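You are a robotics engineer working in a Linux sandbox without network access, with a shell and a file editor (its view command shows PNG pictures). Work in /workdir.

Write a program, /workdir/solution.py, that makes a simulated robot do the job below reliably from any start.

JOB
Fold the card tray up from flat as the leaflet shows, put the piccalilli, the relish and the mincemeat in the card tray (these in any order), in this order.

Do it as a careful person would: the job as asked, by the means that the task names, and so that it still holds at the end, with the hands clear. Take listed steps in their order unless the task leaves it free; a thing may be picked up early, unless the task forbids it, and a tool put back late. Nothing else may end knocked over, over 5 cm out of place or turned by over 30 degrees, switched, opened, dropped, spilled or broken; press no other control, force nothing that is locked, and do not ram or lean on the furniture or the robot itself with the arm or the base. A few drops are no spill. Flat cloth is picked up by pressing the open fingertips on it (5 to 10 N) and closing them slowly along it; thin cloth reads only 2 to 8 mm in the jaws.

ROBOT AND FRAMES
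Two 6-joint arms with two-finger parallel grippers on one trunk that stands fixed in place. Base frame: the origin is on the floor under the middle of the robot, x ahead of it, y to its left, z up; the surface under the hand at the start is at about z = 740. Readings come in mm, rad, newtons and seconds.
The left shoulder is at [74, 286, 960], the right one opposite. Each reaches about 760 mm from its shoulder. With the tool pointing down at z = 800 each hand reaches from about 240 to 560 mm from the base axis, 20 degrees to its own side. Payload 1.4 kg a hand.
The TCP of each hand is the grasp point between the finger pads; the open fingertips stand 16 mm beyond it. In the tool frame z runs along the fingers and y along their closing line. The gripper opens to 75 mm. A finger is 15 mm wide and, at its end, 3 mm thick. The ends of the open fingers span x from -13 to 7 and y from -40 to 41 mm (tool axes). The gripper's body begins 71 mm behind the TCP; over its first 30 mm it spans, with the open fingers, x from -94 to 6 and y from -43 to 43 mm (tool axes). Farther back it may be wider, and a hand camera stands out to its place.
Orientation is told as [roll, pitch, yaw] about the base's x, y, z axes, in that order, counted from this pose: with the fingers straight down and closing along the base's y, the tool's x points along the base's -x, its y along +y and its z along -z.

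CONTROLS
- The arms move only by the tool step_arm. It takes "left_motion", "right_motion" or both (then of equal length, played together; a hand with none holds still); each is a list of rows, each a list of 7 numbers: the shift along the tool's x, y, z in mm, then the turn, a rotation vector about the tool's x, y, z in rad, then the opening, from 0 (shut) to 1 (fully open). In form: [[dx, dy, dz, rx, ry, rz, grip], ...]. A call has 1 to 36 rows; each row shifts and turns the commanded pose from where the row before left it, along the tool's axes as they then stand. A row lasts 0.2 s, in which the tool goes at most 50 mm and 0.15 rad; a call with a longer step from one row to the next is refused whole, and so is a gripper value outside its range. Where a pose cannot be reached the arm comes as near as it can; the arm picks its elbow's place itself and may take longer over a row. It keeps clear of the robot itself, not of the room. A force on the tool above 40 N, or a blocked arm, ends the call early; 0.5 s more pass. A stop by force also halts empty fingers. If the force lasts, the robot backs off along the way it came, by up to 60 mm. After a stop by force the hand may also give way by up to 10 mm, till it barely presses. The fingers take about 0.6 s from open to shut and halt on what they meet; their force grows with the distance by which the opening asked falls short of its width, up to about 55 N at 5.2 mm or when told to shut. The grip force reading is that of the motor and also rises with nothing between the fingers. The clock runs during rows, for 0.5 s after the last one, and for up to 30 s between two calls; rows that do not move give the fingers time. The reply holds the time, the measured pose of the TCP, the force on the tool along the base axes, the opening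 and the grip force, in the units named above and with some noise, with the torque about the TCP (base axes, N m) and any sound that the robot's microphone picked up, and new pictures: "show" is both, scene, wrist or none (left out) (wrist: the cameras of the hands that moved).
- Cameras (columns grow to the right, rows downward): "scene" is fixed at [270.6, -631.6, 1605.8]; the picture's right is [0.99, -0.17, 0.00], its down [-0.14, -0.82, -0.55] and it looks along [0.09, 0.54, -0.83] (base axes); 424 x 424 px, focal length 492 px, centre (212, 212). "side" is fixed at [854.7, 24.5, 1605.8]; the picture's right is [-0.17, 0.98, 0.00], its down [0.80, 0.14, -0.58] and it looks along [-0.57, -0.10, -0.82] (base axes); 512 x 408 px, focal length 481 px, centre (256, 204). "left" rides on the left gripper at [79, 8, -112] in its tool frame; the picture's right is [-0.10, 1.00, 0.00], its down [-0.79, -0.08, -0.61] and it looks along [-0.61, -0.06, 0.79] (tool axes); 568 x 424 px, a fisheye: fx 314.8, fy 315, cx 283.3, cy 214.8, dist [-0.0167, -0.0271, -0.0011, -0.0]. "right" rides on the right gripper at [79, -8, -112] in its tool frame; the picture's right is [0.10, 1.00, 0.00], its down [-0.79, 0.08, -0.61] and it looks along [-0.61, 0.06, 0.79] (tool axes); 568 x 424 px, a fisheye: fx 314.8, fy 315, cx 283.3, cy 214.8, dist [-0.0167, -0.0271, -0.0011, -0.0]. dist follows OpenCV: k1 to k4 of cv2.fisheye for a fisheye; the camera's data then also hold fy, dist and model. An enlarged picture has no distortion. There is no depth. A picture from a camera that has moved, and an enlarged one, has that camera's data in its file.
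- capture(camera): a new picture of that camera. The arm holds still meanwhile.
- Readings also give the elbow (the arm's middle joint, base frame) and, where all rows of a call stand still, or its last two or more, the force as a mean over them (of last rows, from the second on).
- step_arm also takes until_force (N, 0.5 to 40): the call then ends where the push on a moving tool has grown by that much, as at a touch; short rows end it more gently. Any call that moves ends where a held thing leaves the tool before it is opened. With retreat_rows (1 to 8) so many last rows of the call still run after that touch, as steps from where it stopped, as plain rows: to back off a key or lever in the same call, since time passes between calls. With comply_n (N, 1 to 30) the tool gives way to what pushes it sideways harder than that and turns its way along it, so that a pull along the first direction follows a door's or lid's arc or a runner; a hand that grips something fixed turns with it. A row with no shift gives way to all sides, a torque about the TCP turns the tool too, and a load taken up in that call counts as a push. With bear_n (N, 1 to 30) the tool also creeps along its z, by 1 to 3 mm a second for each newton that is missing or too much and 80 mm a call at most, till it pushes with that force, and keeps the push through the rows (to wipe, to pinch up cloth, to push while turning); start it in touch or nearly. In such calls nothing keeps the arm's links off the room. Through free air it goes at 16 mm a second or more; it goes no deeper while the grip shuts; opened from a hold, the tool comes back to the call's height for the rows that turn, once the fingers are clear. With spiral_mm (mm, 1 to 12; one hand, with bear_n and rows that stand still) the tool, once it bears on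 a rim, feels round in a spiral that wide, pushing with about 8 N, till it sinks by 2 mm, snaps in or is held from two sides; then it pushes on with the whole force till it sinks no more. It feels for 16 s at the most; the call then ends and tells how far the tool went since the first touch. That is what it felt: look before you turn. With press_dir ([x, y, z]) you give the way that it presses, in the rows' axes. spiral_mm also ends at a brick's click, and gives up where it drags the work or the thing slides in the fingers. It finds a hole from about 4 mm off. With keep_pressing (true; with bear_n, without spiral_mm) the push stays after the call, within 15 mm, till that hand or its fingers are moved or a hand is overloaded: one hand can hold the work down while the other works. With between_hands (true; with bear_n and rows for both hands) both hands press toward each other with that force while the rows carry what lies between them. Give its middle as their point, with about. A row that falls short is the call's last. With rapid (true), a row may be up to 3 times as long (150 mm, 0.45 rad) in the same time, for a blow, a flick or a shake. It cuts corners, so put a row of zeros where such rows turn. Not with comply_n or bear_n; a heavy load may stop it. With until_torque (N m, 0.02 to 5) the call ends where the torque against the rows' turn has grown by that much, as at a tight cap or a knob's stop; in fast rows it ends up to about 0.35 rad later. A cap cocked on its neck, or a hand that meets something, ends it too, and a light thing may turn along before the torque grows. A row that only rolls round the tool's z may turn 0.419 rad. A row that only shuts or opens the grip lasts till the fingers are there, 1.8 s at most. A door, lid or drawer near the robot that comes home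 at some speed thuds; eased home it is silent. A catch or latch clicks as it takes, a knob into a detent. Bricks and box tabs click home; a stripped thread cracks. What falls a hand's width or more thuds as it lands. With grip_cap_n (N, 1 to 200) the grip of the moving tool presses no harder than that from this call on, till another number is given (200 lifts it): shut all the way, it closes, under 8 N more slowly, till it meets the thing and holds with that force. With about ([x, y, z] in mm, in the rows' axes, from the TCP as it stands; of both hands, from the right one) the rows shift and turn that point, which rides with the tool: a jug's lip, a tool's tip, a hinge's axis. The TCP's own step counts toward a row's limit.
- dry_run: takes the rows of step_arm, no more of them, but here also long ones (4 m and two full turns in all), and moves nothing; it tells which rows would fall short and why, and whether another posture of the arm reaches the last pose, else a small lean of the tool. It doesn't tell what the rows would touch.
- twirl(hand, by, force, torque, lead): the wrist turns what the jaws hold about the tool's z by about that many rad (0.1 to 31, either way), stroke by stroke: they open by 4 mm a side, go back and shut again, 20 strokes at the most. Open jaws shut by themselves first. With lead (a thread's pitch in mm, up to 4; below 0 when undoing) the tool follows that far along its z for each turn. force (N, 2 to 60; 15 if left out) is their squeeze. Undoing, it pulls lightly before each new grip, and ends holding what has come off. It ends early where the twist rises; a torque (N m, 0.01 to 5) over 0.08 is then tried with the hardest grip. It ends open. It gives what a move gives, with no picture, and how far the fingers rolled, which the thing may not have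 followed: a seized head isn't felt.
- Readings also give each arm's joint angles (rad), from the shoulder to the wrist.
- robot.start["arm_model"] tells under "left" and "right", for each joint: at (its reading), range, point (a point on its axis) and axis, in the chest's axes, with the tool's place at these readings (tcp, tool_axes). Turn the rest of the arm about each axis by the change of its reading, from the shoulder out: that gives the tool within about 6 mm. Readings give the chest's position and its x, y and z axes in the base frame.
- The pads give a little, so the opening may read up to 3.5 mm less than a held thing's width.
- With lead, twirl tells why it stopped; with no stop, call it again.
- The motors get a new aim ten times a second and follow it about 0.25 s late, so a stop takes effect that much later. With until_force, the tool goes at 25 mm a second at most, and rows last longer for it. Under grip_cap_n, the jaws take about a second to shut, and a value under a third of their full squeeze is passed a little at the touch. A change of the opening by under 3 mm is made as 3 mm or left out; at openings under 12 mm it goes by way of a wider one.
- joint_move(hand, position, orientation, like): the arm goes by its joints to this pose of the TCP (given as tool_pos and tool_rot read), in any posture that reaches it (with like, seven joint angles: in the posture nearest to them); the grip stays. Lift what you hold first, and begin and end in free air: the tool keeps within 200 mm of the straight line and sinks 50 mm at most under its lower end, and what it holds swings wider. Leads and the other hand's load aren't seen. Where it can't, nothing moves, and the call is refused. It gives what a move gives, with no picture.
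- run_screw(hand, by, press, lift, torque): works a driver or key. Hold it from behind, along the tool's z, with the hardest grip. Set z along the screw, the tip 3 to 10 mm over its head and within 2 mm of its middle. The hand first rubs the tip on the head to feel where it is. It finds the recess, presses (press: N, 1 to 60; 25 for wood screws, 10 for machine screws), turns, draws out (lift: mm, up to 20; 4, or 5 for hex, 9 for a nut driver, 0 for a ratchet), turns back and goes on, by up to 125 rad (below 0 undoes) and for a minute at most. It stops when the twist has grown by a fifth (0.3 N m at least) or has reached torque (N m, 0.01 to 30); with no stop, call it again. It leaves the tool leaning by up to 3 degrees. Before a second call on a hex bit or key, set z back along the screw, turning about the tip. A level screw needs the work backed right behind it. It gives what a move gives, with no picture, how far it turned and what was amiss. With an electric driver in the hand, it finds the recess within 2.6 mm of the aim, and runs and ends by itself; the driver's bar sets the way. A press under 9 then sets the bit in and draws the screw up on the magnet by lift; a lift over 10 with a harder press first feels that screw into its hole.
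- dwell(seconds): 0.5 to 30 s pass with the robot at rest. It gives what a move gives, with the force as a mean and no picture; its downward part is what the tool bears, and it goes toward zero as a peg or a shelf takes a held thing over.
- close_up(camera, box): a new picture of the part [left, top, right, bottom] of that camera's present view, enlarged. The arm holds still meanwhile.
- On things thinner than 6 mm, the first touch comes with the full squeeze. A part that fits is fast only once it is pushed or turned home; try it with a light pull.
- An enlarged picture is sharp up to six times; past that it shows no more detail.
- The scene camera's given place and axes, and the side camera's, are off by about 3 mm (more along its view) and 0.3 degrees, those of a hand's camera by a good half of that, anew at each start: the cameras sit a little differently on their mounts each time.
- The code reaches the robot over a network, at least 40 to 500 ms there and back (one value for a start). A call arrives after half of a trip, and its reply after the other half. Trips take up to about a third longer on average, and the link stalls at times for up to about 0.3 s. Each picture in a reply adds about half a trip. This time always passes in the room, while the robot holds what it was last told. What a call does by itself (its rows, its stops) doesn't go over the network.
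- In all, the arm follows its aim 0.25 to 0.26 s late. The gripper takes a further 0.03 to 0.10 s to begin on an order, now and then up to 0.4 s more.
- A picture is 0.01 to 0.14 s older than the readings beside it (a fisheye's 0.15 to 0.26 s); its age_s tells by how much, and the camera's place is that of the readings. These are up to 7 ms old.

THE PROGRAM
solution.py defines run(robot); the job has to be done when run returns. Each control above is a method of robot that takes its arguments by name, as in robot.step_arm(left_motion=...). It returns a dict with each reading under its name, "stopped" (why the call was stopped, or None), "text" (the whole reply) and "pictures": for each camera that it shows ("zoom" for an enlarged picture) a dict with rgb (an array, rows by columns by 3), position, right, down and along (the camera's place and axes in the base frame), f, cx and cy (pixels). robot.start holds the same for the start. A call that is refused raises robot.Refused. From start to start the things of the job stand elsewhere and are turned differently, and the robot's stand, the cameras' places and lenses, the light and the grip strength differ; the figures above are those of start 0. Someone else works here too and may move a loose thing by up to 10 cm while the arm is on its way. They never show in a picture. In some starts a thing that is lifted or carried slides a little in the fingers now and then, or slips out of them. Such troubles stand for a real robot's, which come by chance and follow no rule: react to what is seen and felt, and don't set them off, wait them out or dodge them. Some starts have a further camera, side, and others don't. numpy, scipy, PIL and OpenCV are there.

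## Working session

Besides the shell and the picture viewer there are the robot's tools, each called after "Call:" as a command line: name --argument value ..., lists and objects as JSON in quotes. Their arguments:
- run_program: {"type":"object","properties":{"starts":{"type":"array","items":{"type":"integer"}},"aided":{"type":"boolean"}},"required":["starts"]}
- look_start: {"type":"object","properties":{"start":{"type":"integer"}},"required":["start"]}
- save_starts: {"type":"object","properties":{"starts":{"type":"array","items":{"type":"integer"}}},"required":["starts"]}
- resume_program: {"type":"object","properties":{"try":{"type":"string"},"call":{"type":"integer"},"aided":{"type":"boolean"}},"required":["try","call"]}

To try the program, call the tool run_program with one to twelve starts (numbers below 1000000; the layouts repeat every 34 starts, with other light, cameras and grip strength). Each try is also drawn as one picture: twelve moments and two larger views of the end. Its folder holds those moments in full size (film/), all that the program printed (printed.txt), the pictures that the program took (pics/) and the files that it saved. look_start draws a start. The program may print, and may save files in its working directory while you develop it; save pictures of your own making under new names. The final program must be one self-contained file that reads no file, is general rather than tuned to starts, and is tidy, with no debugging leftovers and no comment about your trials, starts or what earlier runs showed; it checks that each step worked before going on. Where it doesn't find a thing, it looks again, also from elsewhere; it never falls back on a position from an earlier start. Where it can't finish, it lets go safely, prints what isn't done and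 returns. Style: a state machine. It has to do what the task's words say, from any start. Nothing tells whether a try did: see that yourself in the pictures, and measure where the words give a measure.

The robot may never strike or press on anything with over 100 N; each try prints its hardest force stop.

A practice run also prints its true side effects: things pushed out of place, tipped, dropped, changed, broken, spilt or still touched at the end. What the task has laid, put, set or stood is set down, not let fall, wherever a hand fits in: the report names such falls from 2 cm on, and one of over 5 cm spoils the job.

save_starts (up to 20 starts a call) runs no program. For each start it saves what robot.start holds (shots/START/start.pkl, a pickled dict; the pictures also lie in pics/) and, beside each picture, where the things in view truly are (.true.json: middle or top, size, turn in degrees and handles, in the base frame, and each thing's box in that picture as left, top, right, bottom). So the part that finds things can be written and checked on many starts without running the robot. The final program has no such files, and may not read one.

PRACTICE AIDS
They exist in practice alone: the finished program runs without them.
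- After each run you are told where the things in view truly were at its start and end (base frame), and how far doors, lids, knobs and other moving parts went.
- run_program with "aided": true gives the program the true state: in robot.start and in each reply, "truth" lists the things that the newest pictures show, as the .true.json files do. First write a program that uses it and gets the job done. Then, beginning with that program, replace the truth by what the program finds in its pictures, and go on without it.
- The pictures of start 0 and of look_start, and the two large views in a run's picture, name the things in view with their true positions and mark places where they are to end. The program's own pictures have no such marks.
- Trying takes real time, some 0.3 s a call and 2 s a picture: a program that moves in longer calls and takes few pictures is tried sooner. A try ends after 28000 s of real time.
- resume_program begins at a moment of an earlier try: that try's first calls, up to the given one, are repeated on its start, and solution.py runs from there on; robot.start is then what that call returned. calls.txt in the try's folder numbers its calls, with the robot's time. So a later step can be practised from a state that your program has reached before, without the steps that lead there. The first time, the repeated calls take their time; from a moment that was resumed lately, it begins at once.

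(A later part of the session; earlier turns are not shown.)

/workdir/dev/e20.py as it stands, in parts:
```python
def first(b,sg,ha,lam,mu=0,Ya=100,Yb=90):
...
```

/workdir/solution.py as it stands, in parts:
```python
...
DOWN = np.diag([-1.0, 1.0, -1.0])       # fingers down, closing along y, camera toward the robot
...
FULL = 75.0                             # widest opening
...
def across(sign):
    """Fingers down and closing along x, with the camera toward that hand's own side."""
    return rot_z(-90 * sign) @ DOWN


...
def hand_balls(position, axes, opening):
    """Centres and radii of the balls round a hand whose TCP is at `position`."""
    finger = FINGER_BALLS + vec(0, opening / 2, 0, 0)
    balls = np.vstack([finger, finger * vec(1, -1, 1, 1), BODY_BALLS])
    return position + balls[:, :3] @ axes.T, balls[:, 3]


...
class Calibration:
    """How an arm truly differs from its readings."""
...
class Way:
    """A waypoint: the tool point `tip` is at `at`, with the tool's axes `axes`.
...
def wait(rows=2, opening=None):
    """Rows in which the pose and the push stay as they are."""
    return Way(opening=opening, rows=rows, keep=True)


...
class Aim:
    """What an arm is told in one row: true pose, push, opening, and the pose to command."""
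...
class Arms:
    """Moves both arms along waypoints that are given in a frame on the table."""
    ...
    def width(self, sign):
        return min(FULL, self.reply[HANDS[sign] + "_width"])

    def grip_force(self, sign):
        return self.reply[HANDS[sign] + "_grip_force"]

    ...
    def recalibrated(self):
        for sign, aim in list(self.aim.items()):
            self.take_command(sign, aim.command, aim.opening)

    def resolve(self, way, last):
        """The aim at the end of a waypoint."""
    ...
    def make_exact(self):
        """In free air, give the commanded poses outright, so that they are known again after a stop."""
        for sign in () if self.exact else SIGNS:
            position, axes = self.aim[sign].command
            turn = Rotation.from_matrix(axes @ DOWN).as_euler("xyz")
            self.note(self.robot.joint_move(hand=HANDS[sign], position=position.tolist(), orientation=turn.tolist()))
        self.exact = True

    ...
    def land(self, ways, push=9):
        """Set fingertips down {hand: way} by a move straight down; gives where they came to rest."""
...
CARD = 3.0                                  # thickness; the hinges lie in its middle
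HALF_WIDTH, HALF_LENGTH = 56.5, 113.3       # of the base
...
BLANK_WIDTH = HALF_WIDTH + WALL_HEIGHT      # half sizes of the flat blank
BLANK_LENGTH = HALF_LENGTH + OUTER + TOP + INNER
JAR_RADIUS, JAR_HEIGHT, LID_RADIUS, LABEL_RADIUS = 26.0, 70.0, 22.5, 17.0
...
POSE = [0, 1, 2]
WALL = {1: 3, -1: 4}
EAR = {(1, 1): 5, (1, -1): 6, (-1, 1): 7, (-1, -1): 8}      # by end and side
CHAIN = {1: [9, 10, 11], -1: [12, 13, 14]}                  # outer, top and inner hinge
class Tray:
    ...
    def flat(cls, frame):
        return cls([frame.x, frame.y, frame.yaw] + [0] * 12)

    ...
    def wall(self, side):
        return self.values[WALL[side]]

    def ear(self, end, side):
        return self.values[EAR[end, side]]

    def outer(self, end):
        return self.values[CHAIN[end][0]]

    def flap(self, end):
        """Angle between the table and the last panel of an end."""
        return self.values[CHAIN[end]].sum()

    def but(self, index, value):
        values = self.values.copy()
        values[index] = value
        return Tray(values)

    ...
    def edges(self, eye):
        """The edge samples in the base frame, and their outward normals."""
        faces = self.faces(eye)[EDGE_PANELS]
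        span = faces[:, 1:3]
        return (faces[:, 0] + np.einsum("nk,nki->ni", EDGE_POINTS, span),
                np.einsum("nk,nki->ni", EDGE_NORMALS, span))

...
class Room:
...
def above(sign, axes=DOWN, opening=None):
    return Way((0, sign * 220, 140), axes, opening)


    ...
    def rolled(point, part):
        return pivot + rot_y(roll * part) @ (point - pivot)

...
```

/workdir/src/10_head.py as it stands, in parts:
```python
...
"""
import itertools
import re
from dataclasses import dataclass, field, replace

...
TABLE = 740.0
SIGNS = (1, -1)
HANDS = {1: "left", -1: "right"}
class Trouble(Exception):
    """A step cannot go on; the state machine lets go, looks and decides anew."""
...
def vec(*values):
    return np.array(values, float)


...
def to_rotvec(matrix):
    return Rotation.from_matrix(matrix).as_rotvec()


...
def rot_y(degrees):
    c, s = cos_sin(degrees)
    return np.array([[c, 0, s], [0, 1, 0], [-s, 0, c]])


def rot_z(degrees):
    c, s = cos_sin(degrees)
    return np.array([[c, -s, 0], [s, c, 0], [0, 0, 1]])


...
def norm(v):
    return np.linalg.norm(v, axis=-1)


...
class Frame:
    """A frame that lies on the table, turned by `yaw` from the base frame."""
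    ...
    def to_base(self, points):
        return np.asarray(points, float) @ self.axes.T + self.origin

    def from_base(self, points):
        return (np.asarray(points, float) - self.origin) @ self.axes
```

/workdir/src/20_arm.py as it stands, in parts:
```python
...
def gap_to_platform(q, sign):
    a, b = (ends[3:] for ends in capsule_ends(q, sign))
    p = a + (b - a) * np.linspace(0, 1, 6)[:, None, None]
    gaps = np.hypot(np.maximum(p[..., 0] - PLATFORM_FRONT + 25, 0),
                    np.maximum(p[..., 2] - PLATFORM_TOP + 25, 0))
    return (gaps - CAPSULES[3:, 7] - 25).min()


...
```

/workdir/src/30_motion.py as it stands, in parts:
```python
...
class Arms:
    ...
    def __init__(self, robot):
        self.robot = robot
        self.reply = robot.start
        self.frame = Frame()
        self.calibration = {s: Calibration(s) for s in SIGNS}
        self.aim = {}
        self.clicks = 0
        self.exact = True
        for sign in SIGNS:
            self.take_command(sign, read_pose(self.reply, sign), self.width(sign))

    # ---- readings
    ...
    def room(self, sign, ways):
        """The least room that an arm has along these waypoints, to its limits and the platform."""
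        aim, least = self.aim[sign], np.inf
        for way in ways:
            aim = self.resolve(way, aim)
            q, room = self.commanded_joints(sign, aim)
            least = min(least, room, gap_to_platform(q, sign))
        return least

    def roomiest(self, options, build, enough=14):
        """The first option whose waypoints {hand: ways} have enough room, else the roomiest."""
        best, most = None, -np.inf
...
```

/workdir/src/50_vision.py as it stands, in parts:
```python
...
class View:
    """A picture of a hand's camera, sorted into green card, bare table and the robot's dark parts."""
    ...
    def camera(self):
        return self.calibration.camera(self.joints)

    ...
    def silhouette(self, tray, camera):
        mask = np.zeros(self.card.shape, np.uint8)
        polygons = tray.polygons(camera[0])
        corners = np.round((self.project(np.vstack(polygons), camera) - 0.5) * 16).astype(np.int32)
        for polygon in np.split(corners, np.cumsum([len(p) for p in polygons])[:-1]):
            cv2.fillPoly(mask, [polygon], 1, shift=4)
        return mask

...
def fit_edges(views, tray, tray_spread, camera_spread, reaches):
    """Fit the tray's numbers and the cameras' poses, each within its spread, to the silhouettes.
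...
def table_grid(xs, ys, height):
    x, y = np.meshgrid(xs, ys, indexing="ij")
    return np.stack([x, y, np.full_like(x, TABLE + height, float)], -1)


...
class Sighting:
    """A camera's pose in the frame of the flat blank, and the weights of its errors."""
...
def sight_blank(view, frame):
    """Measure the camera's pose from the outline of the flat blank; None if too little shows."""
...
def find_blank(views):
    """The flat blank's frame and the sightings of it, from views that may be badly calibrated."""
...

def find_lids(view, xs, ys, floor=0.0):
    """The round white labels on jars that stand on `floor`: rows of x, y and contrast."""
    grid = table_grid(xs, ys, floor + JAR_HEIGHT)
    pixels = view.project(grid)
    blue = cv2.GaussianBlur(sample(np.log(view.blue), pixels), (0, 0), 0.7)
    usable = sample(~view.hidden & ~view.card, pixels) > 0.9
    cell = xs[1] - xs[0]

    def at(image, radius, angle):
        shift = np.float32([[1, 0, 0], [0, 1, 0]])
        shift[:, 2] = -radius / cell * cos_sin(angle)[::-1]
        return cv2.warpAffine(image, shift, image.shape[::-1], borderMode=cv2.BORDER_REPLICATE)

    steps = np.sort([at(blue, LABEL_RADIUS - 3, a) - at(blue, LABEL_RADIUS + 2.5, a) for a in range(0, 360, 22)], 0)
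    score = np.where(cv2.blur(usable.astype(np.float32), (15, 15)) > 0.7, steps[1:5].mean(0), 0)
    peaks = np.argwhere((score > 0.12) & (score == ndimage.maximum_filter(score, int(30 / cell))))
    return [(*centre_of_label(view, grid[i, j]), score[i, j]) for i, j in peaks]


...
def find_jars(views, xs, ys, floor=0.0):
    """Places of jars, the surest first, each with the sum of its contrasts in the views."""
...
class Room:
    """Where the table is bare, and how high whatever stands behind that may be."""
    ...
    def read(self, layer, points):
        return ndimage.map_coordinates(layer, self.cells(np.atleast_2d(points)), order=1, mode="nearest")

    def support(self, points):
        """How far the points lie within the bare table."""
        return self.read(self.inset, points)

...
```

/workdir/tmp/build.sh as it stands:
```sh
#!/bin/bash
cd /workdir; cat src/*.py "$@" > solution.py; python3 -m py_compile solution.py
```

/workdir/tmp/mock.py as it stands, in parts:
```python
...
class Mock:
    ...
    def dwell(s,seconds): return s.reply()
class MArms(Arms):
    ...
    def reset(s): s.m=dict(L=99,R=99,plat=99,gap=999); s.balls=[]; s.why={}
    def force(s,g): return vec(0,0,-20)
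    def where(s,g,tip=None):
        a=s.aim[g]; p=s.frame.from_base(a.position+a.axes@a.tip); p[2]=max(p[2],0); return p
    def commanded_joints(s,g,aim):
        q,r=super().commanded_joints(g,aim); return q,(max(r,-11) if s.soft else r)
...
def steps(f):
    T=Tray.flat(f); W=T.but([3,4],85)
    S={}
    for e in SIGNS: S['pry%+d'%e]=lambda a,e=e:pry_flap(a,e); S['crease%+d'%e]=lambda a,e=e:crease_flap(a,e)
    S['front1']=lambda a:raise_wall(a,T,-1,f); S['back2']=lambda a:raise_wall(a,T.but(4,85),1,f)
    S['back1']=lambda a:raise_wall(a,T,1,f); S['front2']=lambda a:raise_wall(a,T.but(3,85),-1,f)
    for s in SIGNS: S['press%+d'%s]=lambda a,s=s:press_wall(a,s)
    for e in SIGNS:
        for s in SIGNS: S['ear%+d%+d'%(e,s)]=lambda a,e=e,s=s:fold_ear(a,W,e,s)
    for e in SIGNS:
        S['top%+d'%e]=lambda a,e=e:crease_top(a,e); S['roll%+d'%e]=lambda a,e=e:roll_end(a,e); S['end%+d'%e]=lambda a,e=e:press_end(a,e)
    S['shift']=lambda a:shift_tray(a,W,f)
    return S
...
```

```bash
cd /workdir; python3 - <<'E'
s=open('src/50_vision.py').read()
new='''# The states that an end goes through: flat, flap up by either hinge, creased, half rolled, rolled.
CHAIN_STATES = ((0, 0, 0), (0, 0, 30), (0, 0, 62), (0, 55, 0), (45, 0, 62), (45, 45, 23), (75, 60, 60), (90, 85, 94))


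def fit_tray(views, expected):
    """The tray that explains the views best, and the share of its silhouette that is seen as card.

    What the silhouettes do not tell stays as expected.
    """
    cameras = [view.camera() for view in views]

    def masks(tray):
        return [view.silhouette(tray, camera) for view, camera in zip(views, cameras)]

    def score(tray):
        seen = sum(cv2.mean(view.evidence, mask)[0] * cv2.countNonZero(mask) for view, mask in zip(views, masks(tray)))
        return seen / len(views) - abs(tray.values - expected.values)[3:].sum()

    def climb(tray, moves, scales):
        best = score(tray)
        for scale in scales:
            for move in moves * 2:
                for step in (scale * move, -scale * move):
                    while (better := score(Tray(tray.values + step))) > best:
                        tray, best = Tray(tray.values + step), better
        return tray

    unit = np.eye(15)
    shifts = [unit[0], unit[1], 0.4 * unit[2]]
    bends = [2 * unit[k] for k in range(3, 15)]
    bends += [2 * (unit[a] - unit[b]) for chain in CHAIN.values() for a, b in itertools.combinations(chain, 2)]
    choices = ([(index, range(0, 91, 15)) for index in (*WALL.values(), *EAR.values())]
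               + [(chain, CHAIN_STATES) for chain in CHAIN.values()])
    tray = climb(expected, shifts, (24, 8, 3))
    for scales in ((6, 3), (1.5,)):
        for index, values in choices:
            tray = max([tray] + [tray.but(index, value) for value in values], key=score)
        tray = climb(tray, shifts + bends, scales)
    spread = vec(8, 8, 3, *[8] * 12)
    tray = fit_edges(views, tray, spread, vec(1, 1, 1, 0.004, 0.004, 0.004), (6, 3))[0]
    inside = np.concatenate([view.evidence[mask > 0] for view, mask in zip(views, masks(tray))])
    return tray, (inside > 0).sum() / max(1, (inside != 0).sum())


def find_lids('''
s=s.replace('def find_lids(',new,1)
open('src/50_vision.py','w').write(s)
s=open('src/10_head.py').read()
s=s.replace('''        return (np.asarray(points, float) - self.origin) @ self.axes
''','''        return (np.asarray(points, float) - self.origin) @ self.axes

    def toward(self, other, part):
        here, there = (vec(f.x, f.y, f.yaw) for f in (self, other))
        return Frame(*(here + (there - here) * part))
''')
open('src/10_head.py','w').write(s)
E
cat > src/70_moving.py <<'E'
# ----------------------------------------------------------------- moving things
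#
# These steps work in the base frame, with heights counted from the table.

GRASP_HEIGHT, HOVER = 46.0, 80.0
LOW_CARRY = 14.0                # a jar travels this close to the table where nothing is in its way


def leaned(heading, lean):
    """Tool axes turned by `heading` about the vertical, the hand leaning toward its camera's side."""
    return rot_z(heading) @ rot_y(-lean) @ DOWN


def choose_home(room):
    """Where to fold: as near the arms' best place as the table's edge and what stands behind allow."""
    corners = [(-HALF_WIDTH, y, 0) for y in (-HALF_LENGTH, HALF_LENGTH)] + [(0, y, 0) for y in (-230, 230)]
    hands = [(x, s * y, z) for x, y, z in ((125, 0, 0), (125, 160, 0), (155, 100, 110), (100, 340, 70)) for s in SIGNS]

    def cost(frame):
        off_table = max(0, 30 - room.support(frame.to_base(corners)).min())
        cramped = max(0, 35 - room.clearance(frame.to_base(hands)).min())
        return 3 * (off_table + cramped) + abs(frame.x - 392) + 0.3 * abs(frame.y + 10) + 4 * abs(frame.yaw + 11)

    return min(itertools.starmap(Frame, itertools.product(range(362, 423, 6), (-40, -25, -10, 10), (-14, -11, -8))),
               key=cost)


def in_the_way(spots, blank, home):
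    """Which spots for jars lie where the hands work, or where the blank passes on its way home."""
    spots = np.c_[np.atleast_2d(spots), np.full(len(np.atleast_2d(spots)), TABLE)]
    x, y, _ = home.from_base(spots).T
    blocking = (x < 180) & (abs(y) < 395)
    for part in np.linspace(0, 1, 6):
        x, y, _ = abs(blank.toward(home, part).from_base(spots)).T
        blocking |= (x < BLANK_WIDTH + 60) & (y < BLANK_LENGTH + 60)
    return blocking


class Mover:
    """Drags the blank and carries jars, clear of the room, the tray and the other jars."""

    def __init__(self, arms, room, tray, other_jars):
        self.arms, self.room, self.tray = arms, room, tray
        arms.frame = Frame()
        card = tray.edges(vec(0, 0, 2 * TABLE))[0]
        self.posts = np.array([(x, y, 3, z) for x, y, z in card if z > TABLE + 8]
                              + [(*jar, JAR_RADIUS, TABLE + JAR_HEIGHT) for jar in other_jars]).reshape(-1, 4)

    def gaps(self, centres, radii):
        """Level and upright gaps between balls and the posts that stand for things on the table."""
        level = norm(centres[:, None, :2] - self.posts[None, :, :2]) - radii[:, None] - self.posts[:, 2]
        return level, (centres[:, 2] - radii)[:, None] - self.posts[:, 3]

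    def clearance(self, sign, way):
        """The room that a hand has at a waypoint, to its limits and to everything round it."""
        aim = self.arms.resolve(way, self.arms.aim[sign])
        centres, radii = hand_balls(aim.position, aim.axes, aim.opening)
        return min(self.arms.room(sign, [way]), (self.room.clearance(centres) - radii).min() - 10,
                   np.maximum(*self.gaps(centres, radii)).min(initial=np.inf))

    # ---- the blank

    def plan_drag(self, frames):
        """For each hand a point on the blank and tool axes that serve all along the frames, or None."""
        points = [(x, y) for x in (-85, -40, 0, 40) for y in (40, 95, 145)]
        options = {}
        for sign in SIGNS:
            options[sign] = []
            for (x, y), heading, lean in itertools.product(points, (0, -45, -90), (0, 12)):
                point, axes = vec(x, sign * y, CARD), leaned(sign * heading, lean)
                ways = [Way(frame.to_base(point) - vec(0, 0, TABLE), axes, 0) for frame in frames]
                room = min(self.room.support([way.at for way in ways]).min() - 10,
                           *(self.clearance(sign, way) for way in ways))
                if room > 10:
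                    joints = [self.arms.commanded_joints(sign, self.arms.resolve(way, self.arms.aim[sign]))[0]
                              for way in ways]
                    merit = min(room, 25) - lean - abs(heading) / 15 - (abs(x + 20) + abs(y - 120)) / 10
                    options[sign].append((merit, point, axes, joints))
            options[sign].sort(key=lambda option: -option[0])
        pairs = itertools.product(*(options[sign][:30] for sign in SIGNS))
        for pair in sorted(pairs, key=lambda pair: -pair[0][0] - pair[1][0]):
            (_, a, _, left), (_, b, _, right) = pair
            if norm(a - b) > 130 and min(map(gap_between_arms, left, right)) > 50:
                return {sign: option[1:3] for sign, option in zip(SIGNS, pair)}
        return None

    def drag(self, home):
        """Slide the blank toward `home` under two fingertips."""
        for part in (1, 0.6, 0.3):
            frames = [self.tray.frame.toward(home, part * k / 3) for k in range(4)]
            if plan := self.plan_drag(frames):
                break
        else:
            raise Trouble("the hands cannot both reach the blank")
        paths = {s: [frame.to_base(plan[s][0]) - vec(0, 0, TABLE) for frame in frames] for s in SIGNS}
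        self.arms.move({s: [Way(paths[s][0] + vec(0, 0, 130), plan[s][1], 0)] for s in SIGNS})
        landed = self.arms.land({s: Way(paths[s][0], plan[s][1], 0) for s in SIGNS})
        ways = {}
        for sign, path in paths.items():
            path = [vec(*point[:2], landed[sign][2]) for point in path]
            pulls = [(*(4.3 * (b - a)[:2] / max(norm(b - a), 1)), -10) for a, b in zip(path, path[1:])]
            ways[sign] = ([Way(path[0], rows=3, force=pulls[0])]
                          + [Way(point, rows=6, force=pull) for point, pull in zip(path[1:], pulls)]
                          + [wait(), Way(rows=3), Way(path[-1] + vec(0, 0, 130))])
        self.arms.move(ways)

    # ---- jars

    @staticmethod
    def at_jar(spot, heading, lean, lift=0.0, opening=None, rows=1):
        return Way((*spot, GRASP_HEIGHT + lift), leaned(heading, lean), opening, rows, np.zeros(3))

    def best_heading(self, sign, spot, lean):
        """The heading with the most room for a hand to take or leave a jar at `spot`, or None."""
        def merit(heading):
            room = min(self.clearance(sign, self.at_jar(spot, heading, lean, lift, FULL)) for lift in (0, HOVER))
            return min(room, 25) - abs(heading + 40 * sign) / 30 if room > 8 else -np.inf

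        best, heading = max((merit(sign * heading), sign * heading) for heading in range(-120, 61, 15))
        return heading if best > -np.inf else None

    def grips(self, jar, leans):
        """The ways to take a jar, as hand, heading and lean, the most upright first."""
        for lean, sign in itertools.product(leans, sorted(SIGNS, key=lambda s: -s * jar[1])):
            heading = self.best_heading(sign, jar, lean)
            if heading is not None:
                yield sign, heading, lean

    def plan_parking(self, jar, home):
        """A grip, and the nearest free spot out of the way with the heading to leave the jar there."""
        spots = table_grid(np.arange(240, 620, 15), np.arange(-600, 601, 15), 0).reshape(-1, 3)
        free = (self.room.support(spots) > 55) & (self.room.clearance(spots) > 90)
        free &= self.gaps(spots, np.zeros(len(spots)))[0].min(1, initial=np.inf) > 70
        free &= norm(spots[:, :2] - jar) > 30
        for shift in ((0, 0), (15, 15), (15, -15), (-15, 15), (-15, -15)):
            free &= ~in_the_way(spots[:, :2] + shift, self.tray.frame, home)
        spots = sorted(spots[free, :2], key=lambda spot: norm(spot - jar))
        for sign, heading, lean in self.grips(jar, (0, 12, 24, 36, 48)):
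            for spot in (spot for spot in spots if norm(spot - vec(60, 300 * sign)) < 490 and spot[1] * sign > 0):
                there = self.best_heading(sign, spot, lean)
                if there is not None and self.best_heading(sign, spot, 0) is not None:
                    return (sign, heading, lean), spot, there
        raise Trouble("there is no way to move a jar aside")

    def hover(self, jar, grip):
        """Bring the open hand over a jar; gives where the jar is seen from there, or None."""
        sign, heading, lean = grip
        self.arms.move({sign: [self.at_jar(jar, heading, lean, HOVER + 20, FULL),
                               self.at_jar(jar, heading, lean, HOVER), wait()]})
        xs, ys = (np.arange(c - 70, c + 70, 1.5) for c in jar)
        lids = [vec(x, y) for x, y, score in find_lids(self.arms.picture(sign), xs, ys) if score > 0.25]
        return min(lids, key=lambda lid: norm(lid - jar), default=None)

    def take(self, jar, grip):
        sign, heading, lean = grip
        self.arms.move({sign: [self.at_jar(jar, heading, lean, 45, rows=2), self.at_jar(jar, heading, lean, rows=4),
                               wait(1), wait(4, 40), wait(2, 0)]})
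        if abs(self.arms.width(sign) - 2 * JAR_RADIUS) > 6:
            raise Trouble("the hand did not get the jar")

    def carry(self, grip, start, goal, goal_heading):
        """Carry the held jar along a straight line, rising only over what stands there."""
        sign, heading, lean = grip
        parts = np.linspace(0, 1, int(max(norm(goal - start) / 25, abs(goal_heading - heading) / 6)) + 2)
        stations = [(start + (goal - start) * part, heading + (goal_heading - heading) * part) for part in parts]
        lifts = []
        for spot, turn in stations:
            centres, radii = hand_balls(vec(*spot, TABLE + GRASP_HEIGHT), leaned(turn, lean), 2 * JAR_RADIUS)
            level, upright = self.gaps(np.vstack([centres, (*spot, TABLE + JAR_RADIUS)]), np.r_[radii, JAR_RADIUS])
            lifts.append(max(LOW_CARRY, 16 - upright[level < 22].min(initial=np.inf)))
        lifts = ndimage.maximum_filter1d(lifts, 3, mode="nearest")
        ways = []
        for (spot, turn), before, after in zip(stations, np.r_[0, lifts], lifts):
            ways.append(self.at_jar(spot, turn, lean, after, rows=3 if abs(after - before) > 5 else 1))
        self.arms.move({sign: ways + [wait(1)]}, carrying=True)

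    def set_down(self, grip, spot, heading, floor=0.0):
        sign, _, lean = grip
        self.arms.move({sign: [self.at_jar(spot, heading, lean, floor + 12, rows=3),
                               self.at_jar(spot, heading, lean, floor - 2, rows=4), wait()]}, carrying=True)
        self.arms.move({sign: [self.at_jar(spot, heading, lean, floor), wait(4, 68), wait(1),
                               self.at_jar(spot, heading, lean, HOVER + 20, rows=5)]})


E
cat > src/90_job.py <<'E'
# --------------------------------------------------------------------------- job

JARS = 3
SLOT = 62.0                     # from the tray's middle to the outer jars
MAX_TRIES = 5                   # of one step

# Poses to look from: x, y (toward the hand's own side) and z of the fingertips, heading and lean.
SURVEY_POSES = ((330, 160, 200, 0, 8), (340, 400, 200, 0, 8), (400, 330, 190, -90, 0),
                (400, 170, 170, -60, 0), (330, 200, 180, 30, 20))
SECOND_SURVEY_POSES = ((420, 250, 240, 0, 20), (380, 430, 200, 45, 10), (470, 300, 200, -70, 10),
                       (300, 300, 180, -100, 0), (400, 150, 160, 0, 0))
TRAY_POSES = ((30, 130, 170, 0, 0), (0, 150, 180, -90, 0))
CALIBRATION_POSES = TRAY_POSES + ((-40, 150, 110, -120, 0), (10, 150, 110, -50, 25), (40, 160, 110, -20, -15),
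                                  (40, 120, 120, 50, 0))


class Job:
    """The state machine.  Each state does its work and returns the next state with its arguments."""

    def __init__(self, robot):
        self.arms = Arms(robot)
        self.tray = self.room = self.home = None
        self.jars = []                          # x and y of each jar, in the base frame
        self.batches = []                       # sightings of the flat blank
        self.tuned = False
        self.locked = set()                     # ends whose tabs have clicked home
        self.tries = collections.Counter()

    def run(self):
        state = (self.survey,)
        while state:
            try:
                state = state[0](*state[1:])
            except Trouble as trouble:
                print(f"{state[0].__name__}: {trouble}")
                state = (self.recover,) if self.allowed(self.recover, limit=25) else None
        self.report()

    def allowed(self, state, *arguments, limit=MAX_TRIES):
        """Count a try of a step; False once it has been tried too often."""
        key = (state.__name__, *arguments)
        self.tries[key] += 1
        return self.tries[key] <= limit

    # ---- looking

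    def views_from(self, frame, poses):
        self.arms.frame, views = frame, []
        for x, y, z, heading, lean in poses:
            self.arms.move({s: [Way((x, s * y, z), leaned(s * heading, lean), FULL), wait()] for s in SIGNS})
            self.arms.make_exact()
            views += [self.arms.picture(sign) for sign in SIGNS]
        return views

    def calibrate(self, views, frame, sightings):
        """Add views of the flat blank to the arms' calibration."""
        for _ in range(2):
            frame = calibrate(self.arms.calibration, self.batches + [(frame, sightings)])[-1]
            sightings = [seen for view in views if (seen := sight_blank(view, frame))]
        self.batches.append((frame, sightings))
        self.tray = Tray.flat(calibrate(self.arms.calibration, self.batches)[-1])
        self.arms.recalibrated()

    def see_jars(self, views):
        found = find_jars(views, np.arange(170, 780, 1.5), np.arange(-620, 620, 1.5))
        self.jars = [jar for jar, score in found[:JARS] if score > 0.7]

    def survey(self):
        """Find the blank, the jars and the free room on the table."""
        views = []
        for poses in (SURVEY_POSES, SECOND_SURVEY_POSES):
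            views += self.views_from(Frame(), poses)
            frame, sightings = find_blank(views)
            if all(sum(seen.view.calibration.sign == s for seen in sightings) >= 2 for s in SIGNS):
                self.batches = []
                self.calibrate(views, frame, sightings)
                self.see_jars(views)
                if len(self.jars) == JARS:
                    break
        if self.tray is None:
            return (self.survey,) if self.allowed(self.survey, limit=1) else None
        self.room = Room(views, self.tray.frame, self.jars)
        self.home = choose_home(self.room)
        return (self.decide,)

    def seek_jars(self):
        """Look the whole table over for the jars."""
        views = []
        for poses in (SURVEY_POSES, SECOND_SURVEY_POSES):
            views += self.views_from(Frame(), poses)
            self.see_jars(views)
            if len(self.jars) == JARS:
                break
        return (self.look,)

    def look(self):
        """Measure the tray from above its working place, or from elsewhere if it is not seen well."""
        views = []
        for frame, poses in ((self.home, TRAY_POSES), (Frame(), SURVEY_POSES)):
            views += self.views_from(frame, poses)
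            tray, share = fit_tray(views, self.tray)
            if share > 0.93 - 0.12 * len(self.loaded()):
                self.tray = tray
                return (self.decide,)
        raise Trouble("the tray is not seen as it should be")

    def tune(self):
        """Calibrate the arms where they will fold, and feel for the height of the fingertips."""
        views = self.views_from(self.home, CALIBRATION_POSES)
        frame = fit_tray(views[:4], self.tray)[0].frame
        self.calibrate(views, frame, [seen for view in views if (seen := sight_blank(view, frame))])
        arms = self.arms
        arms.frame = self.tray.frame
        arms.move({s: [Way((-10, s * 140, 110), DOWN, 0)] for s in SIGNS})
        landed = arms.land({s: Way((-10, s * 140, CARD - 3), DOWN, 0) for s in SIGNS})
        arms.move({s: [Way(landed[s], rows=3, force=(0, 0, -20)), wait()] for s in SIGNS})
        errors = {s: CARD - arms.where(s)[2] for s in SIGNS}
        arms.move({s: [Way(rows=2), Way(landed[s] + vec(0, 0, 110)), above(s)] for s in SIGNS})
        for sign in SIGNS:
            arms.calibration[sign].tip_lift += errors[sign]
        arms.recalibrated()
        self.tuned = True
        return (self.decide,)

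    # ---- deciding

    def loaded(self):
        """The places of the jars that stand in the tray, in its frame."""
        places = [self.tray.frame.from_base((*jar, TABLE))[:2] for jar in self.jars]
        return [p for p in places if self.locked and abs(p[0]) < HALF_WIDTH - 15 and abs(p[1]) < HALF_LENGTH - 20]

    def loose(self):
        """The numbers of the jars that are not in the tray, the nearest to it first."""
        places = [self.tray.frame.from_base((*jar, TABLE))[:2] for jar in self.jars]
        outside = [k for k, p in enumerate(places) if not any((p == q).all() for q in self.loaded())]
        return sorted(outside, key=lambda k: norm(places[k]))

    def is_astray(self, distance, angle):
        frame = self.tray.frame
        return norm(frame.origin - self.home.origin) > distance or abs(frame.yaw - self.home.yaw) > angle

    def next_fold(self):
        """The next step of folding that the tray needs, with its arguments; None when it is folded."""
        tray, ends = self.tray, [end for end in SIGNS if end not in self.locked]
        for end in ends:
            if tray.outer(end) < 20 and tray.flap(end) < 45:
                return (self.pry_flap if tray.flap(end) < 15 else self.crease_flap), end
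        for side in (-1, 1):
            if tray.wall(side) < 50:
                return self.raise_wall, side
            if tray.wall(side) < 82 and self.tries["press_wall", side] < 2:
                return self.press_wall, side
        for end, side in itertools.product(ends, SIGNS):
            if tray.ear(end, side) < 60 and tray.outer(end) < 20:
                return self.fold_ear, end, side
        for end in ends:
            if tray.outer(end) < 20:
                return self.crease_top, end
            return (self.roll_end if tray.flap(end) < 225 else self.press_end), end
        return None

    def next_step(self):
        if len(self.jars) < JARS and self.tries["seek_jars",] < 2:
            return (self.seek_jars,)
        if not (fold := self.next_fold()):
            return (self.load, self.loose()[0]) if self.loose() else None
        for number in self.loose():
            if in_the_way(self.jars[number], self.tray.frame, self.home)[0]:
                return self.park, number
        if not self.tuned:
            return (self.drag if self.is_astray(14, 3) else self.tune,)
        if self.is_astray(25, 5):
            return (self.shift_tray if max(map(self.tray.wall, SIGNS)) > 60 else self.drag,)
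        return fold

    def decide(self):
        step = self.next_step()
        self.arms.frame = self.tray.frame
        return step if step and self.allowed(*step, limit=12 if len(step) == 1 else MAX_TRIES) else (self.finish,)

    # ---- folding

    def expect(self, index, value):
        self.tray = self.tray.but(index, value)
        return (self.look,)

    def drag(self):
        Mover(self.arms, self.room, self.tray, self.jars).drag(self.home)
        return self.expect(POSE, astuple(self.arms.frame if False else self.home))

    def shift_tray(self):
        shift_tray(self.arms, self.tray, self.home)
        return self.expect(POSE, astuple(self.home))

    def pry_flap(self, end):
        pry_flap(self.arms, end)
        return self.expect(CHAIN[end], (0, 0, 40))

    def crease_flap(self, end):
        crease_flap(self.arms, end)
        return self.expect(CHAIN[end], (0, 0, 62))

    def raise_wall(self, side):
        raise_wall(self.arms, self.tray, side, self.home)
        return self.expect(POSE + [WALL[side]], (*astuple(self.home), 73))

    def press_wall(self, side):
        press_wall(self.arms, side)
        return self.expect(WALL[side], 85)

    def fold_ear(self, end, side):
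        fold_ear(self.arms, self.tray, end, side)
        return self.expect(EAR[end, side], 82)

    def crease_top(self, end):
        crease_top(self.arms, end)
        return self.expect(CHAIN[end], (45, 45, 23))

    def roll_end(self, end):
        roll_end(self.arms, end)
        return self.expect(CHAIN[end], (90, 73, 106))

    def press_end(self, end):
        clicks = self.arms.clicks
        press_end(self.arms, end)
        if self.arms.clicks > clicks:
            self.locked.add(end)
        return self.expect(CHAIN[end], (90, 85, 94))

    # ---- jars

    def mover_for(self, number):
        return Mover(self.arms, self.room, self.tray, self.jars[:number] + self.jars[number + 1:])

    def pick_up(self, mover, number, grip):
        """Take a jar; False if it is not where it was."""
        sign = grip[0]
        self.arms.frame = self.home
        self.arms.move({sign: [Way((0, sign * 220, 160))], -sign: [Way((0, -sign * 300, 180), across(-sign), FULL)]})
        self.arms.frame = Frame()
        seen = mover.hover(self.jars[number], grip)
        if seen is None or norm(seen - self.jars[number]) > 25:
            return False
        self.jars[number] = seen
        mover.take(seen, grip)
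        return True

    def park(self, number):
        """Stand a jar aside, where a hand can later take it from straight above."""
        mover = self.mover_for(number)
        grip, spot, heading = mover.plan_parking(self.jars[number], self.home)
        if not self.pick_up(mover, number, grip):
            return (self.seek_jars,)
        mover.carry(grip, self.jars[number], spot, heading)
        mover.set_down(grip, spot, heading)
        self.jars[number] = spot
        return (self.decide,) if any(in_the_way(self.jars, self.tray.frame, self.home)) else (self.look,)

    def free_slot(self, sign):
        """Where along the tray the next jar goes: the ends first, then between the two."""
        taken = [place[1] for place in self.loaded()]
        for y in (-sign * SLOT, sign * SLOT):
            if all(abs(y - other) > 2 * JAR_RADIUS + 4 for other in taken):
                return y
        return np.mean(taken)

    def load(self, number):
        mover = self.mover_for(number)
        grip = next(mover.grips(self.jars[number], (0, 12)), None)
        if grip is None:
            return self.park, number
        if not self.pick_up(mover, number, grip):
            return (self.seek_jars,)
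        frame, sign = self.tray.frame, grip[0]
        spot, heading = frame.to_base((0, self.free_slot(sign), 0))[:2], frame.yaw - 90 * sign
        mover.carry(grip, self.jars[number], spot, heading)
        mover.set_down(grip, spot, heading, CARD)
        self.jars[number] = spot
        return (self.look,)

    # ---- ending

    def let_go(self):
        """Stop pushing, open the hands and draw them back and up."""
        arms = self.arms
        arms.frame = Frame()
        arms.move({s: [Way(rows=2), wait(3, min(FULL, arms.width(s) + 22))] for s in SIGNS})
        back = {s: arms.where(s) - 60 * arms.aim[s].axes[:, 2] for s in SIGNS}
        arms.move({s: [Way(back[s], rows=4), Way((*back[s][:2], max(back[s][2], 140)))]
                   for s in SIGNS if arms.where(s)[2] < 130} or {1: [wait(1)]})

    def recover(self):
        self.let_go()
        return (self.look if self.room else self.survey,)

    def finish(self):
        self.arms.frame = self.home
        self.arms.move({s: [Way((0, s * 260, 200), opening=FULL)] for s in SIGNS})
        return None

    def report(self):
        undone = []
        if self.tray is None:
            undone.append("the blank was not found")
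        elif len(self.locked) < 2:
            undone.append("the tray is not folded and locked")
        elif len(self.loaded()) < JARS:
            undone.append(f"{JARS - len(self.loaded())} of the jars are not in the tray")
        print("Not done: " + "; ".join(undone) if undone else "Done: the tray is folded and holds the three jars.")


def run(robot):
    Job(robot).run()
E
sed -i 's/^import itertools/import collections\nimport itertools/; s/from dataclasses import dataclass, field, replace/from dataclasses import astuple, dataclass, field, replace/' src/10_head.py
sed -i 's/astuple(self.arms.frame if False else self.home)/astuple(self.home)/' src/90_job.py
cat > dev/hook.py <<'E'


# ======== dev hook
import pickle, builtins, base64, zlib, time, traceback
np.set_printoptions(precision=1,suppress=True,linewidth=200)
_L=open('log.txt','w')
def print(*a,**k): builtins.print(*a,file=_L,flush=True)
OPT=dict(truth_hinges=False,stop=None,resume=None,verbose=False,save_views=True,first=None)
class Spy:
    def __init__(s,r): s.r=r; s.n=0; s.truth={}; s.start=r.start; s.Refused=r.Refused; s.pics=[]; s.note(r.start); s.t=0
    def note(s,r):
        for x in r.get('truth') or []: s.truth[x['name']]=x
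        s.t=r.get('t',0)
    def __getattr__(s,name):
        def call(**k):
            s.n+=1; r=getattr(s.r,name)(**k); s.note(r)
            x=[l[:110] for l in r['text'].split('\n') if l and not l.startswith(('stops so','t:','left_','right_','chest','left joints','right joints','stopped','picture','truth','left:','right:'))]
            if r.get('stopped') or (x and name!='capture'): print('   #%d'%s.n,name,(r.get('stopped') or '')[:110],*x)
            return r
        return call
def true_tray(spy,ref=None):
    T=spy.truth
    if 'card tray' not in T: return None
    t=T['card tray']; ref=0 if ref is None else ref; yaw=(t['yaw']-90-ref+90)%180-90+ref; flip=abs((t['yaw']-90-yaw+180)%360-180)<90
    f={'front':'back','back':'front','left':'right','right':'left'} if flip else {}
    g=lambda n:T.get('card tray '+' '.join(f.get(w,w) for w in n.split()),{'now':np.nan})['now']
    return Tray([*t['centre'][:2],yaw,g('back wall'),g('front wall')]+[g(f'{e} {s} ear') for e in('left','right') for s in('back','front')]+[g(f'{e} {n}') for e in('left','right') for n in('outer wall','wall top','inner wall')])
def fmt(v):
    r=lambda a:' '.join('%.0f'%x for x in a)
    return f'{v[0]:.0f},{v[1]:.0f},{v[2]:.1f} W {r(v[3:5])} E {r(v[5:9])} L {r(v[9:12])} R {r(v[12:15])}'
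_fit=fit_tray; _pic=Arms.picture; _move=Arms.move
def picture(self,sign):
    p=self.robot.capture(camera=HANDS[sign])['pictures'][HANDS[sign]]; v=View(p,self.joints(sign),self.calibration[sign])
    v.raw={k:(cv2.imencode('.png',x)[1] if k=='rgb' else x) for k,x in p.items()}; return v
Arms.picture=picture
def raw(views): return [(v.raw,v.joints,v.calibration.sign,v.calibration.values.copy(),v.calibration.tip_lift) for v in views]
def fit_tray(views,expected,*a,**k):
    spy=JOB.arms.robot; t0=time.time(); tray,share=_fit(views,expected,*a,**k); T=true_tray(spy,tray.values[2])
    if OPT['save_views']: pickle.dump((raw(views),expected.values,None if T is None else T.values,tray.values),open('look%03d.pkl'%spy.n,'wb'))
    if T is None: print('   fit',fmt(tray.values),'%.2f'%share)
    else:
        e=tray.values-T.values; print('   true',fmt(T.values),'| err',e[:3],{i:round(x) for i,x in enumerate(e) if i>2 and abs(x)>(1.5 if i<5 else 7)},'%.2f'%share,'tilt',spy.truth['card tray']['tilt'])
        if OPT['truth_hinges']: tray=tray.but(slice(3,15),np.where(np.isnan(T.values[3:]),tray.values[3:],T.values[3:])); share=1
    return tray,share
def move(self,ways,*a,**k):
    _move(self,ways,*a,**k); v=OPT['verbose']
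    if v and STATE in v:
        spy=self.robot; s='   #%d '%spy.n
        for g in ways:
            A=self.aim[g]; p=self.where(g); s+=f"{HANDS[g][0]} {p} e{p-self.frame.from_base(A.position+A.axes@A.tip)} F{self.force(g).round()} w{self.width(g)} g{self.grip_force(g):.0f} "
        if spy.truth:
            spy.note(spy.r.capture(camera=HANDS[list(ways)[0]])); spy.n+=1; s+='\n        '+fmt(true_tray(spy,self.frame.yaw).values)+' t%d'%spy.truth['card tray']['tilt']
        print(s)
Arms.move=move
def snapshot(job):
    d=dict(job.__dict__); a=d.pop('arms'); A={k:v for k,v in a.__dict__.items() if k not in('robot','reply')}
    if job.tuned: d['batches']=[]
    d['batches']=[(astuple(f),[(s.view.joints,s.view.calibration.sign,s.place,s.axes,s.weights) for s in S]) for f,S in d['batches']]
    d['tray']=job.tray and job.tray.values; d['home']=job.home and astuple(job.home); d['room']=job.room and {k:v.astype(np.float16) for k,v in job.room.__dict__.items()}
    A['frame']=astuple(A['frame']); A['calibration']={s:(c.values,c.tip_lift) for s,c in A['calibration'].items()}; A['aim']={s:dict(x.__dict__) for s,x in A['aim'].items()}
    return d,A
def restore(job,d,A):
    a=job.arms; a.__dict__.update(A); a.frame=Frame(*A['frame']); a.calibration={s:Calibration(s,*c) for s,c in A['calibration'].items()}; a.aim={s:Aim(**x) for s,x in A['aim'].items()}
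    job.__dict__.update(d); job.tray=Tray(d['tray']); job.home=Frame(*d['home']); job.room=Room.__new__(Room); job.room.__dict__.update({k:v.astype(float) for k,v in d['room'].items()})
    def view(q,s): v=View.__new__(View); v.joints=q; v.calibration=a.calibration[s]; return v
    job.batches=[(Frame(*f),[Sighting(view(q,s),*r) for q,s,*r in S]) for f,S in d['batches']]
def wrap(name):
    f=getattr(Job,name)
    def g(self,*a):
        global STATE
        spy=self.arms.robot; STATE=name
        if name not in('decide','look'):
            print('@%d t%.0f'%(spy.n,spy.t),name,*a)
            if self.room: open('state%03d.pkl'%spy.n,'wb').write(zlib.compress(pickle.dumps((spy.n,name,a,*snapshot(self)))))
            if OPT['stop'] and (name,*a)[:len(OPT['stop'])]==OPT['stop']: return None
        r=f(self,*a)
        if name=='survey' and self.room: print('   blank',fmt(self.tray.values)[:16],'home',astuple(self.home),'jars',np.array(self.jars).round().tolist())
        if name=='tune':
            C=self.arms.calibration; fr,S=self.batches[-1]; T=true_tray(spy,self.tray.values[2])
            print('   res',np.array([norm(s.view.camera()[0]+200*s.view.camera()[1][:,2]-self.tray.frame.to_base(s.place+200*s.axes[:,2])) for s in S]),'lift',np.array([C[s].tip_lift for s in SIGNS]),'mount',[C[s].values[9:12] for s in SIGNS])
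        return r
    g.__name__=name; setattr(Job,name,g)
for _n in 'survey seek_jars look tune decide drag shift_tray pry_flap crease_flap raise_wall press_wall fold_ear crease_top roll_end press_end park load recover finish'.split():
    if hasattr(Job,_n): wrap(_n)
def run(robot):
    global JOB,STATE
    STATE=''; spy=Spy(robot)
    if OPT['resume']:
        n,name,a,d,A=pickle.loads(zlib.decompress(base64.b64decode(OPT['resume']))); spy.n=n
        spy.start=spy.dwell(seconds=.5); JOB=Job(spy); restore(JOB,d,A); nxt=OPT['first'] or (name,*a)
        JOB.survey=lambda:(getattr(JOB,nxt[0]),*nxt[1:])
    else: JOB=Job(spy)
    try: JOB.run()
    except Exception: print(traceback.format_exc()); raise
    print('end #%d t%.0f'%(spy.n,spy.t),'clicks',JOB.arms.clicks)
E
cat > tmp/dev.sh <<'E'
#!/bin/bash
# dev.sh "opt=..,opt=.." [statefile] [extra.py]
cd /workdir; cat src/*.py dev/hook.py > solution.py; echo "OPT.update($1)" >> solution.py
if [ -n "$2" ]; then echo "OPT['resume']='$(base64 -w0 $2)'" >> solution.py; fi
if [ -n "$3" ]; then cat $3 >> solution.py; fi
python3 -m py_compile solution.py
E
chmod +x tmp/dev.sh; tmp/build.sh
cat > tmp/t5.py <<'E'
from mock import *
import pickle,glob,time
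# pose lists
a=MArms()
for fr,P in((Frame(),SURVEY_POSES),(Frame(),SECOND_SURVEY_POSES),(Frame(392,-10,-11),CALIBRATION_POSES),(Frame(420,-10,-11),CALIBRATION_POSES),(Frame(362,-10,-11),CALIBRATION_POSES)):
    a.frame=fr
    for x,y,z,h,l in P:
        a.reset(); a.move({s:[Way((x,s*y,z),leaned(s*h,l),FULL)] for s in SIGNS}); print({k:round(v) for k,v in a.m.items() if v<(60 if k=='gap' else 25)},end=' ')
    print()
for f in sorted(glob.glob('/workdir/runs/074*/survey.pkl')):
    truth,out,chk=pickle.load(open(f,'rb')); job=Job(Mock()); job.arms=a=MArms(); cal=a.calibration
    views=[View(p,q,cal[s]) for s,q,p in out]; job.calibrate(views,*find_blank(views)); job.see_jars(views)
    job.room=Room(views,job.tray.frame,job.jars); job.home=choose_home(job.room); print(f.split('/')[3],job.tray.values[:3],job.home)
    while True:
        st=job.next_step(); t0=time.time(); a.reset()
        if st[0].__name__!='park': break
        m=job.mover_for(st[1]); g,spot,h=m.plan_parking(job.jars[st[1]],job.home); print('  park',job.jars[st[1]],g,spot,h,round(time.time()-t0,1)); job.jars[st[1]]=spot
    m=Mover(a,job.room,job.tray,job.jars)
    for part in(1,.6,.3):
        p=m.plan_drag([job.tray.frame.toward(job.home,part*k/3) for k in range(4)])
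        if p: print('  drag',part,[(v[0][:2],np.degrees(to_rotvec(v[1]@DOWN))) for v in p.values()],round(time.time()-t0,1)); break
E
cd tmp; python3 t5.py
```

```text
{} {} {} {} {} 
{} {} {} {} {} 
{'L': 11} {'L': 12} {} {} {'L': -30} {'L': -56} 
{'L': -26} {'L': -41} {} {} {'L': -63} {'L': -120, 'R': 6} 
{} {} {} {} {'L': 18} {'L': -19} 
074_start11 [458.8  46.3  28.1] Frame(x=392, y=-10, yaw=-11)
  park [292.7   9.7] (1, -45, 0) [345. 420.] -45 0.0
  park [ 424.5 -184.7] (-1, 45, 0) [ 540. -300.] 45 0.0
  park [281.2 296.2] (1, -45, 0) [285. 495.] 60 0.0
  drag 1 [(array([-40.,  95.]), array([0., 0., 0.])), (array([-40., -95.]), array([0., 0., 0.]))] 0.3
074_start16 [423.7 -84.8   1.9] Frame(x=422, y=-10, yaw=-11)
  park [616.9 121. ] (1, -45, 36) [540. 390.] -45 0.1
  drag 1 [(array([-40.,  95.]), array([0., 0., 0.])), (array([-40., -95.]), array([0., 0., 0.]))] 0.3
074_start19 [361.6  50.6  -7.2] Frame(x=392, y=-10, yaw=-11)
  park [ 279.  -183.8] (-1, 45, 0) [ 255. -405.] 45 0.1
  park [248.5 276.7] (1, -45, 0) [270. 435.] -45 0.1
  drag 1 [(array([-40.,  95.]), array([0., 0., 0.])), (array([-40., -95.]), array([0., 0., 0.]))] 0.4
074_start21 [393.6 169.   26.8] Frame(x=380, y=-40, yaw=-11)
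  park [ 362.5 -107.3] (-1, 45, 0) [ 525. -330.] -60 0.1
  park [365.7 445.8] (1, -45, 0) [345. 480.] -45 0.1
  drag 1 [(array([-40.,  95.]), array([0., 0., 0.])), (array([ -40., -145.]), array([0., 0., 0.]))] 0.4
074_start26 [466.8 206.4 -21. ] Frame(x=392, y=-10, yaw=-11)
  park [446.2 485.6] (1, -45, 0) [465. 525.] -45 0.0
  park [ 492.5 -132.3] (-1, 75, 0) [ 540. -330.] 90 0.0
  park [ 498.  -239.7] (-1, 60, 0) [ 525. -435.] 75 0.0
  drag 1 [(array([-40.,  95.]), array([0., 0., 0.])), (array([ -85., -145.]), array([0., 0., 0.]))] 0.2
074_start30 [513.6  94.4 -57.8] Frame(x=422, y=-10, yaw=-8)
  park [ 462.5 -149. ] (-1, 45, 0) [ 375. -420.] 45 0.0
  park [471.7 374.2] (1, -45, 0) [465. 405.] -45 0.0
  drag 1 [(array([-40.,  40.]), array([0., 0., 0.])), (array([  40., -145.]), array([0., 0., 0.]))] 0.2
074_start33 [515.8  77.7  -7.3] Frame(x=392, y=-10, yaw=-11)
  park [431.3 331.6] (1, -45, 0) [435. 405.] -45 0.1
  park [ 481.4 -300.1] (-1, 45, 0) [ 540. -315.] 45 0.1
  drag 1 [(array([-40.,  95.]), array([0., 0., 0.])), (array([ -40., -145.]), array([0., 0., 0.]))] 0.5
074_start5 [507.1  36.1  14.7] Frame(x=422, y=-10, yaw=-8)
  park [418.1 298.3] (1, -45, 0) [435. 405.] -45 0.1
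  park [ 577.3 -261.5] (-1, 120, 0) [ 525. -450.] 75 0.1
  drag 1 [(array([-40.,  95.]), array([0., 0., 0.])), (array([ -40., -145.]), array([0., 0., 0.]))] 0.4
```

```bash
cd /workdir; python3 - <<'E'
s=open('src/30_motion.py').read()
s=s.replace('''        """The least room that an arm has along these waypoints, to its limits and the platform."""''','''        """The least room that an arm has at these waypoints: to its limits, the platform and the surroundings."""''')
s=s.replace('''            least = min(least, room, gap_to_platform(q, sign))
''','''            least = min(least, room, gap_to_platform(q, sign))
            if self.surroundings:
                centres, radii = hand_balls(aim.position, aim.axes, aim.opening)
                least = min(least, (self.surroundings.clearance(centres) - radii).min() - 10)
''')
s=s.replace("        self.exact = True\n        for sign in SIGNS:\n            self.take","        self.exact = True\n        self.surroundings = None\n        for sign in SIGNS:\n            self.take")
open('src/30_motion.py','w').write(s)
s=open('src/70_moving.py').read()
s=s.replace('''        return min(self.arms.room(sign, [way]), (self.room.clearance(centres) - radii).min() - 10,
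                   np.maximum(*self.gaps(centres, radii)).min(initial=np.inf))''','''        return min(self.arms.room(sign, [way]), np.maximum(*self.gaps(centres, radii)).min(initial=np.inf))''')
s=s.replace('''    corners = [(-HALF_WIDTH, y, 0) for y in (-HALF_LENGTH, HALF_LENGTH)] + [(0, y, 0) for y in (-230, 230)]''','''    corners = [(x, s * y, 0) for x, y in ((-25, HALF_LENGTH), (0, 230)) for s in SIGNS]''')
s=s.replace("range(362, 423, 6)","range(362, 411, 6)")
open('src/70_moving.py','w').write(s)
s=open('src/90_job.py').read()
s=s.replace('''        self.arms.frame, views = frame, []
        for x, y, z, heading, lean in poses:
            self.arms.move({s: [Way((x, s * y, z), leaned(s * heading, lean), FULL), wait()] for s in SIGNS})
''','''        """Pictures of both hands from these poses, or from nearer the robot where there is no room."""
        def viewpoint(sign, x, y, z, heading, lean):
            ways = [Way((x - back, sign * y, z), leaned(sign * heading, lean), FULL) for back in range(0, 101, 20)]
            return self.arms.roomiest(ways, lambda way: {sign: [way]})

        self.arms.frame, views = frame, []
        for pose in poses:
            self.arms.move({sign: [viewpoint(sign, *pose), wait()] for sign in SIGNS})
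''')
s=s.replace("(470, 300, 200, -70, 10)","(440, 300, 200, -70, 10)")
s=s.replace("        self.room = Room(views, self.tray.frame, self.jars)\n","        self.room = self.arms.surroundings = Room(views, self.tray.frame, self.jars)\n")
s=s.replace('''        for frame, poses in ((self.home, TRAY_POSES), (Frame(), SURVEY_POSES)):''','''        over = replace(self.home, y=np.clip(self.tray.frame.y, -80, 110))
        for frame, poses in ((over, TRAY_POSES), (Frame(), SURVEY_POSES)):''')
open('src/90_job.py','w').write(s)
s=open('dev/hook.py').read()
s=s.replace("if k not in('robot','reply')}","if k not in('robot','reply','surroundings')}").replace("    def view(q,s):","    a.surroundings=job.room\n    def view(q,s):")
open('dev/hook.py','w').write(s)
E
tmp/dev.sh "truth_hinges=True"
```

```text
(no output)
```

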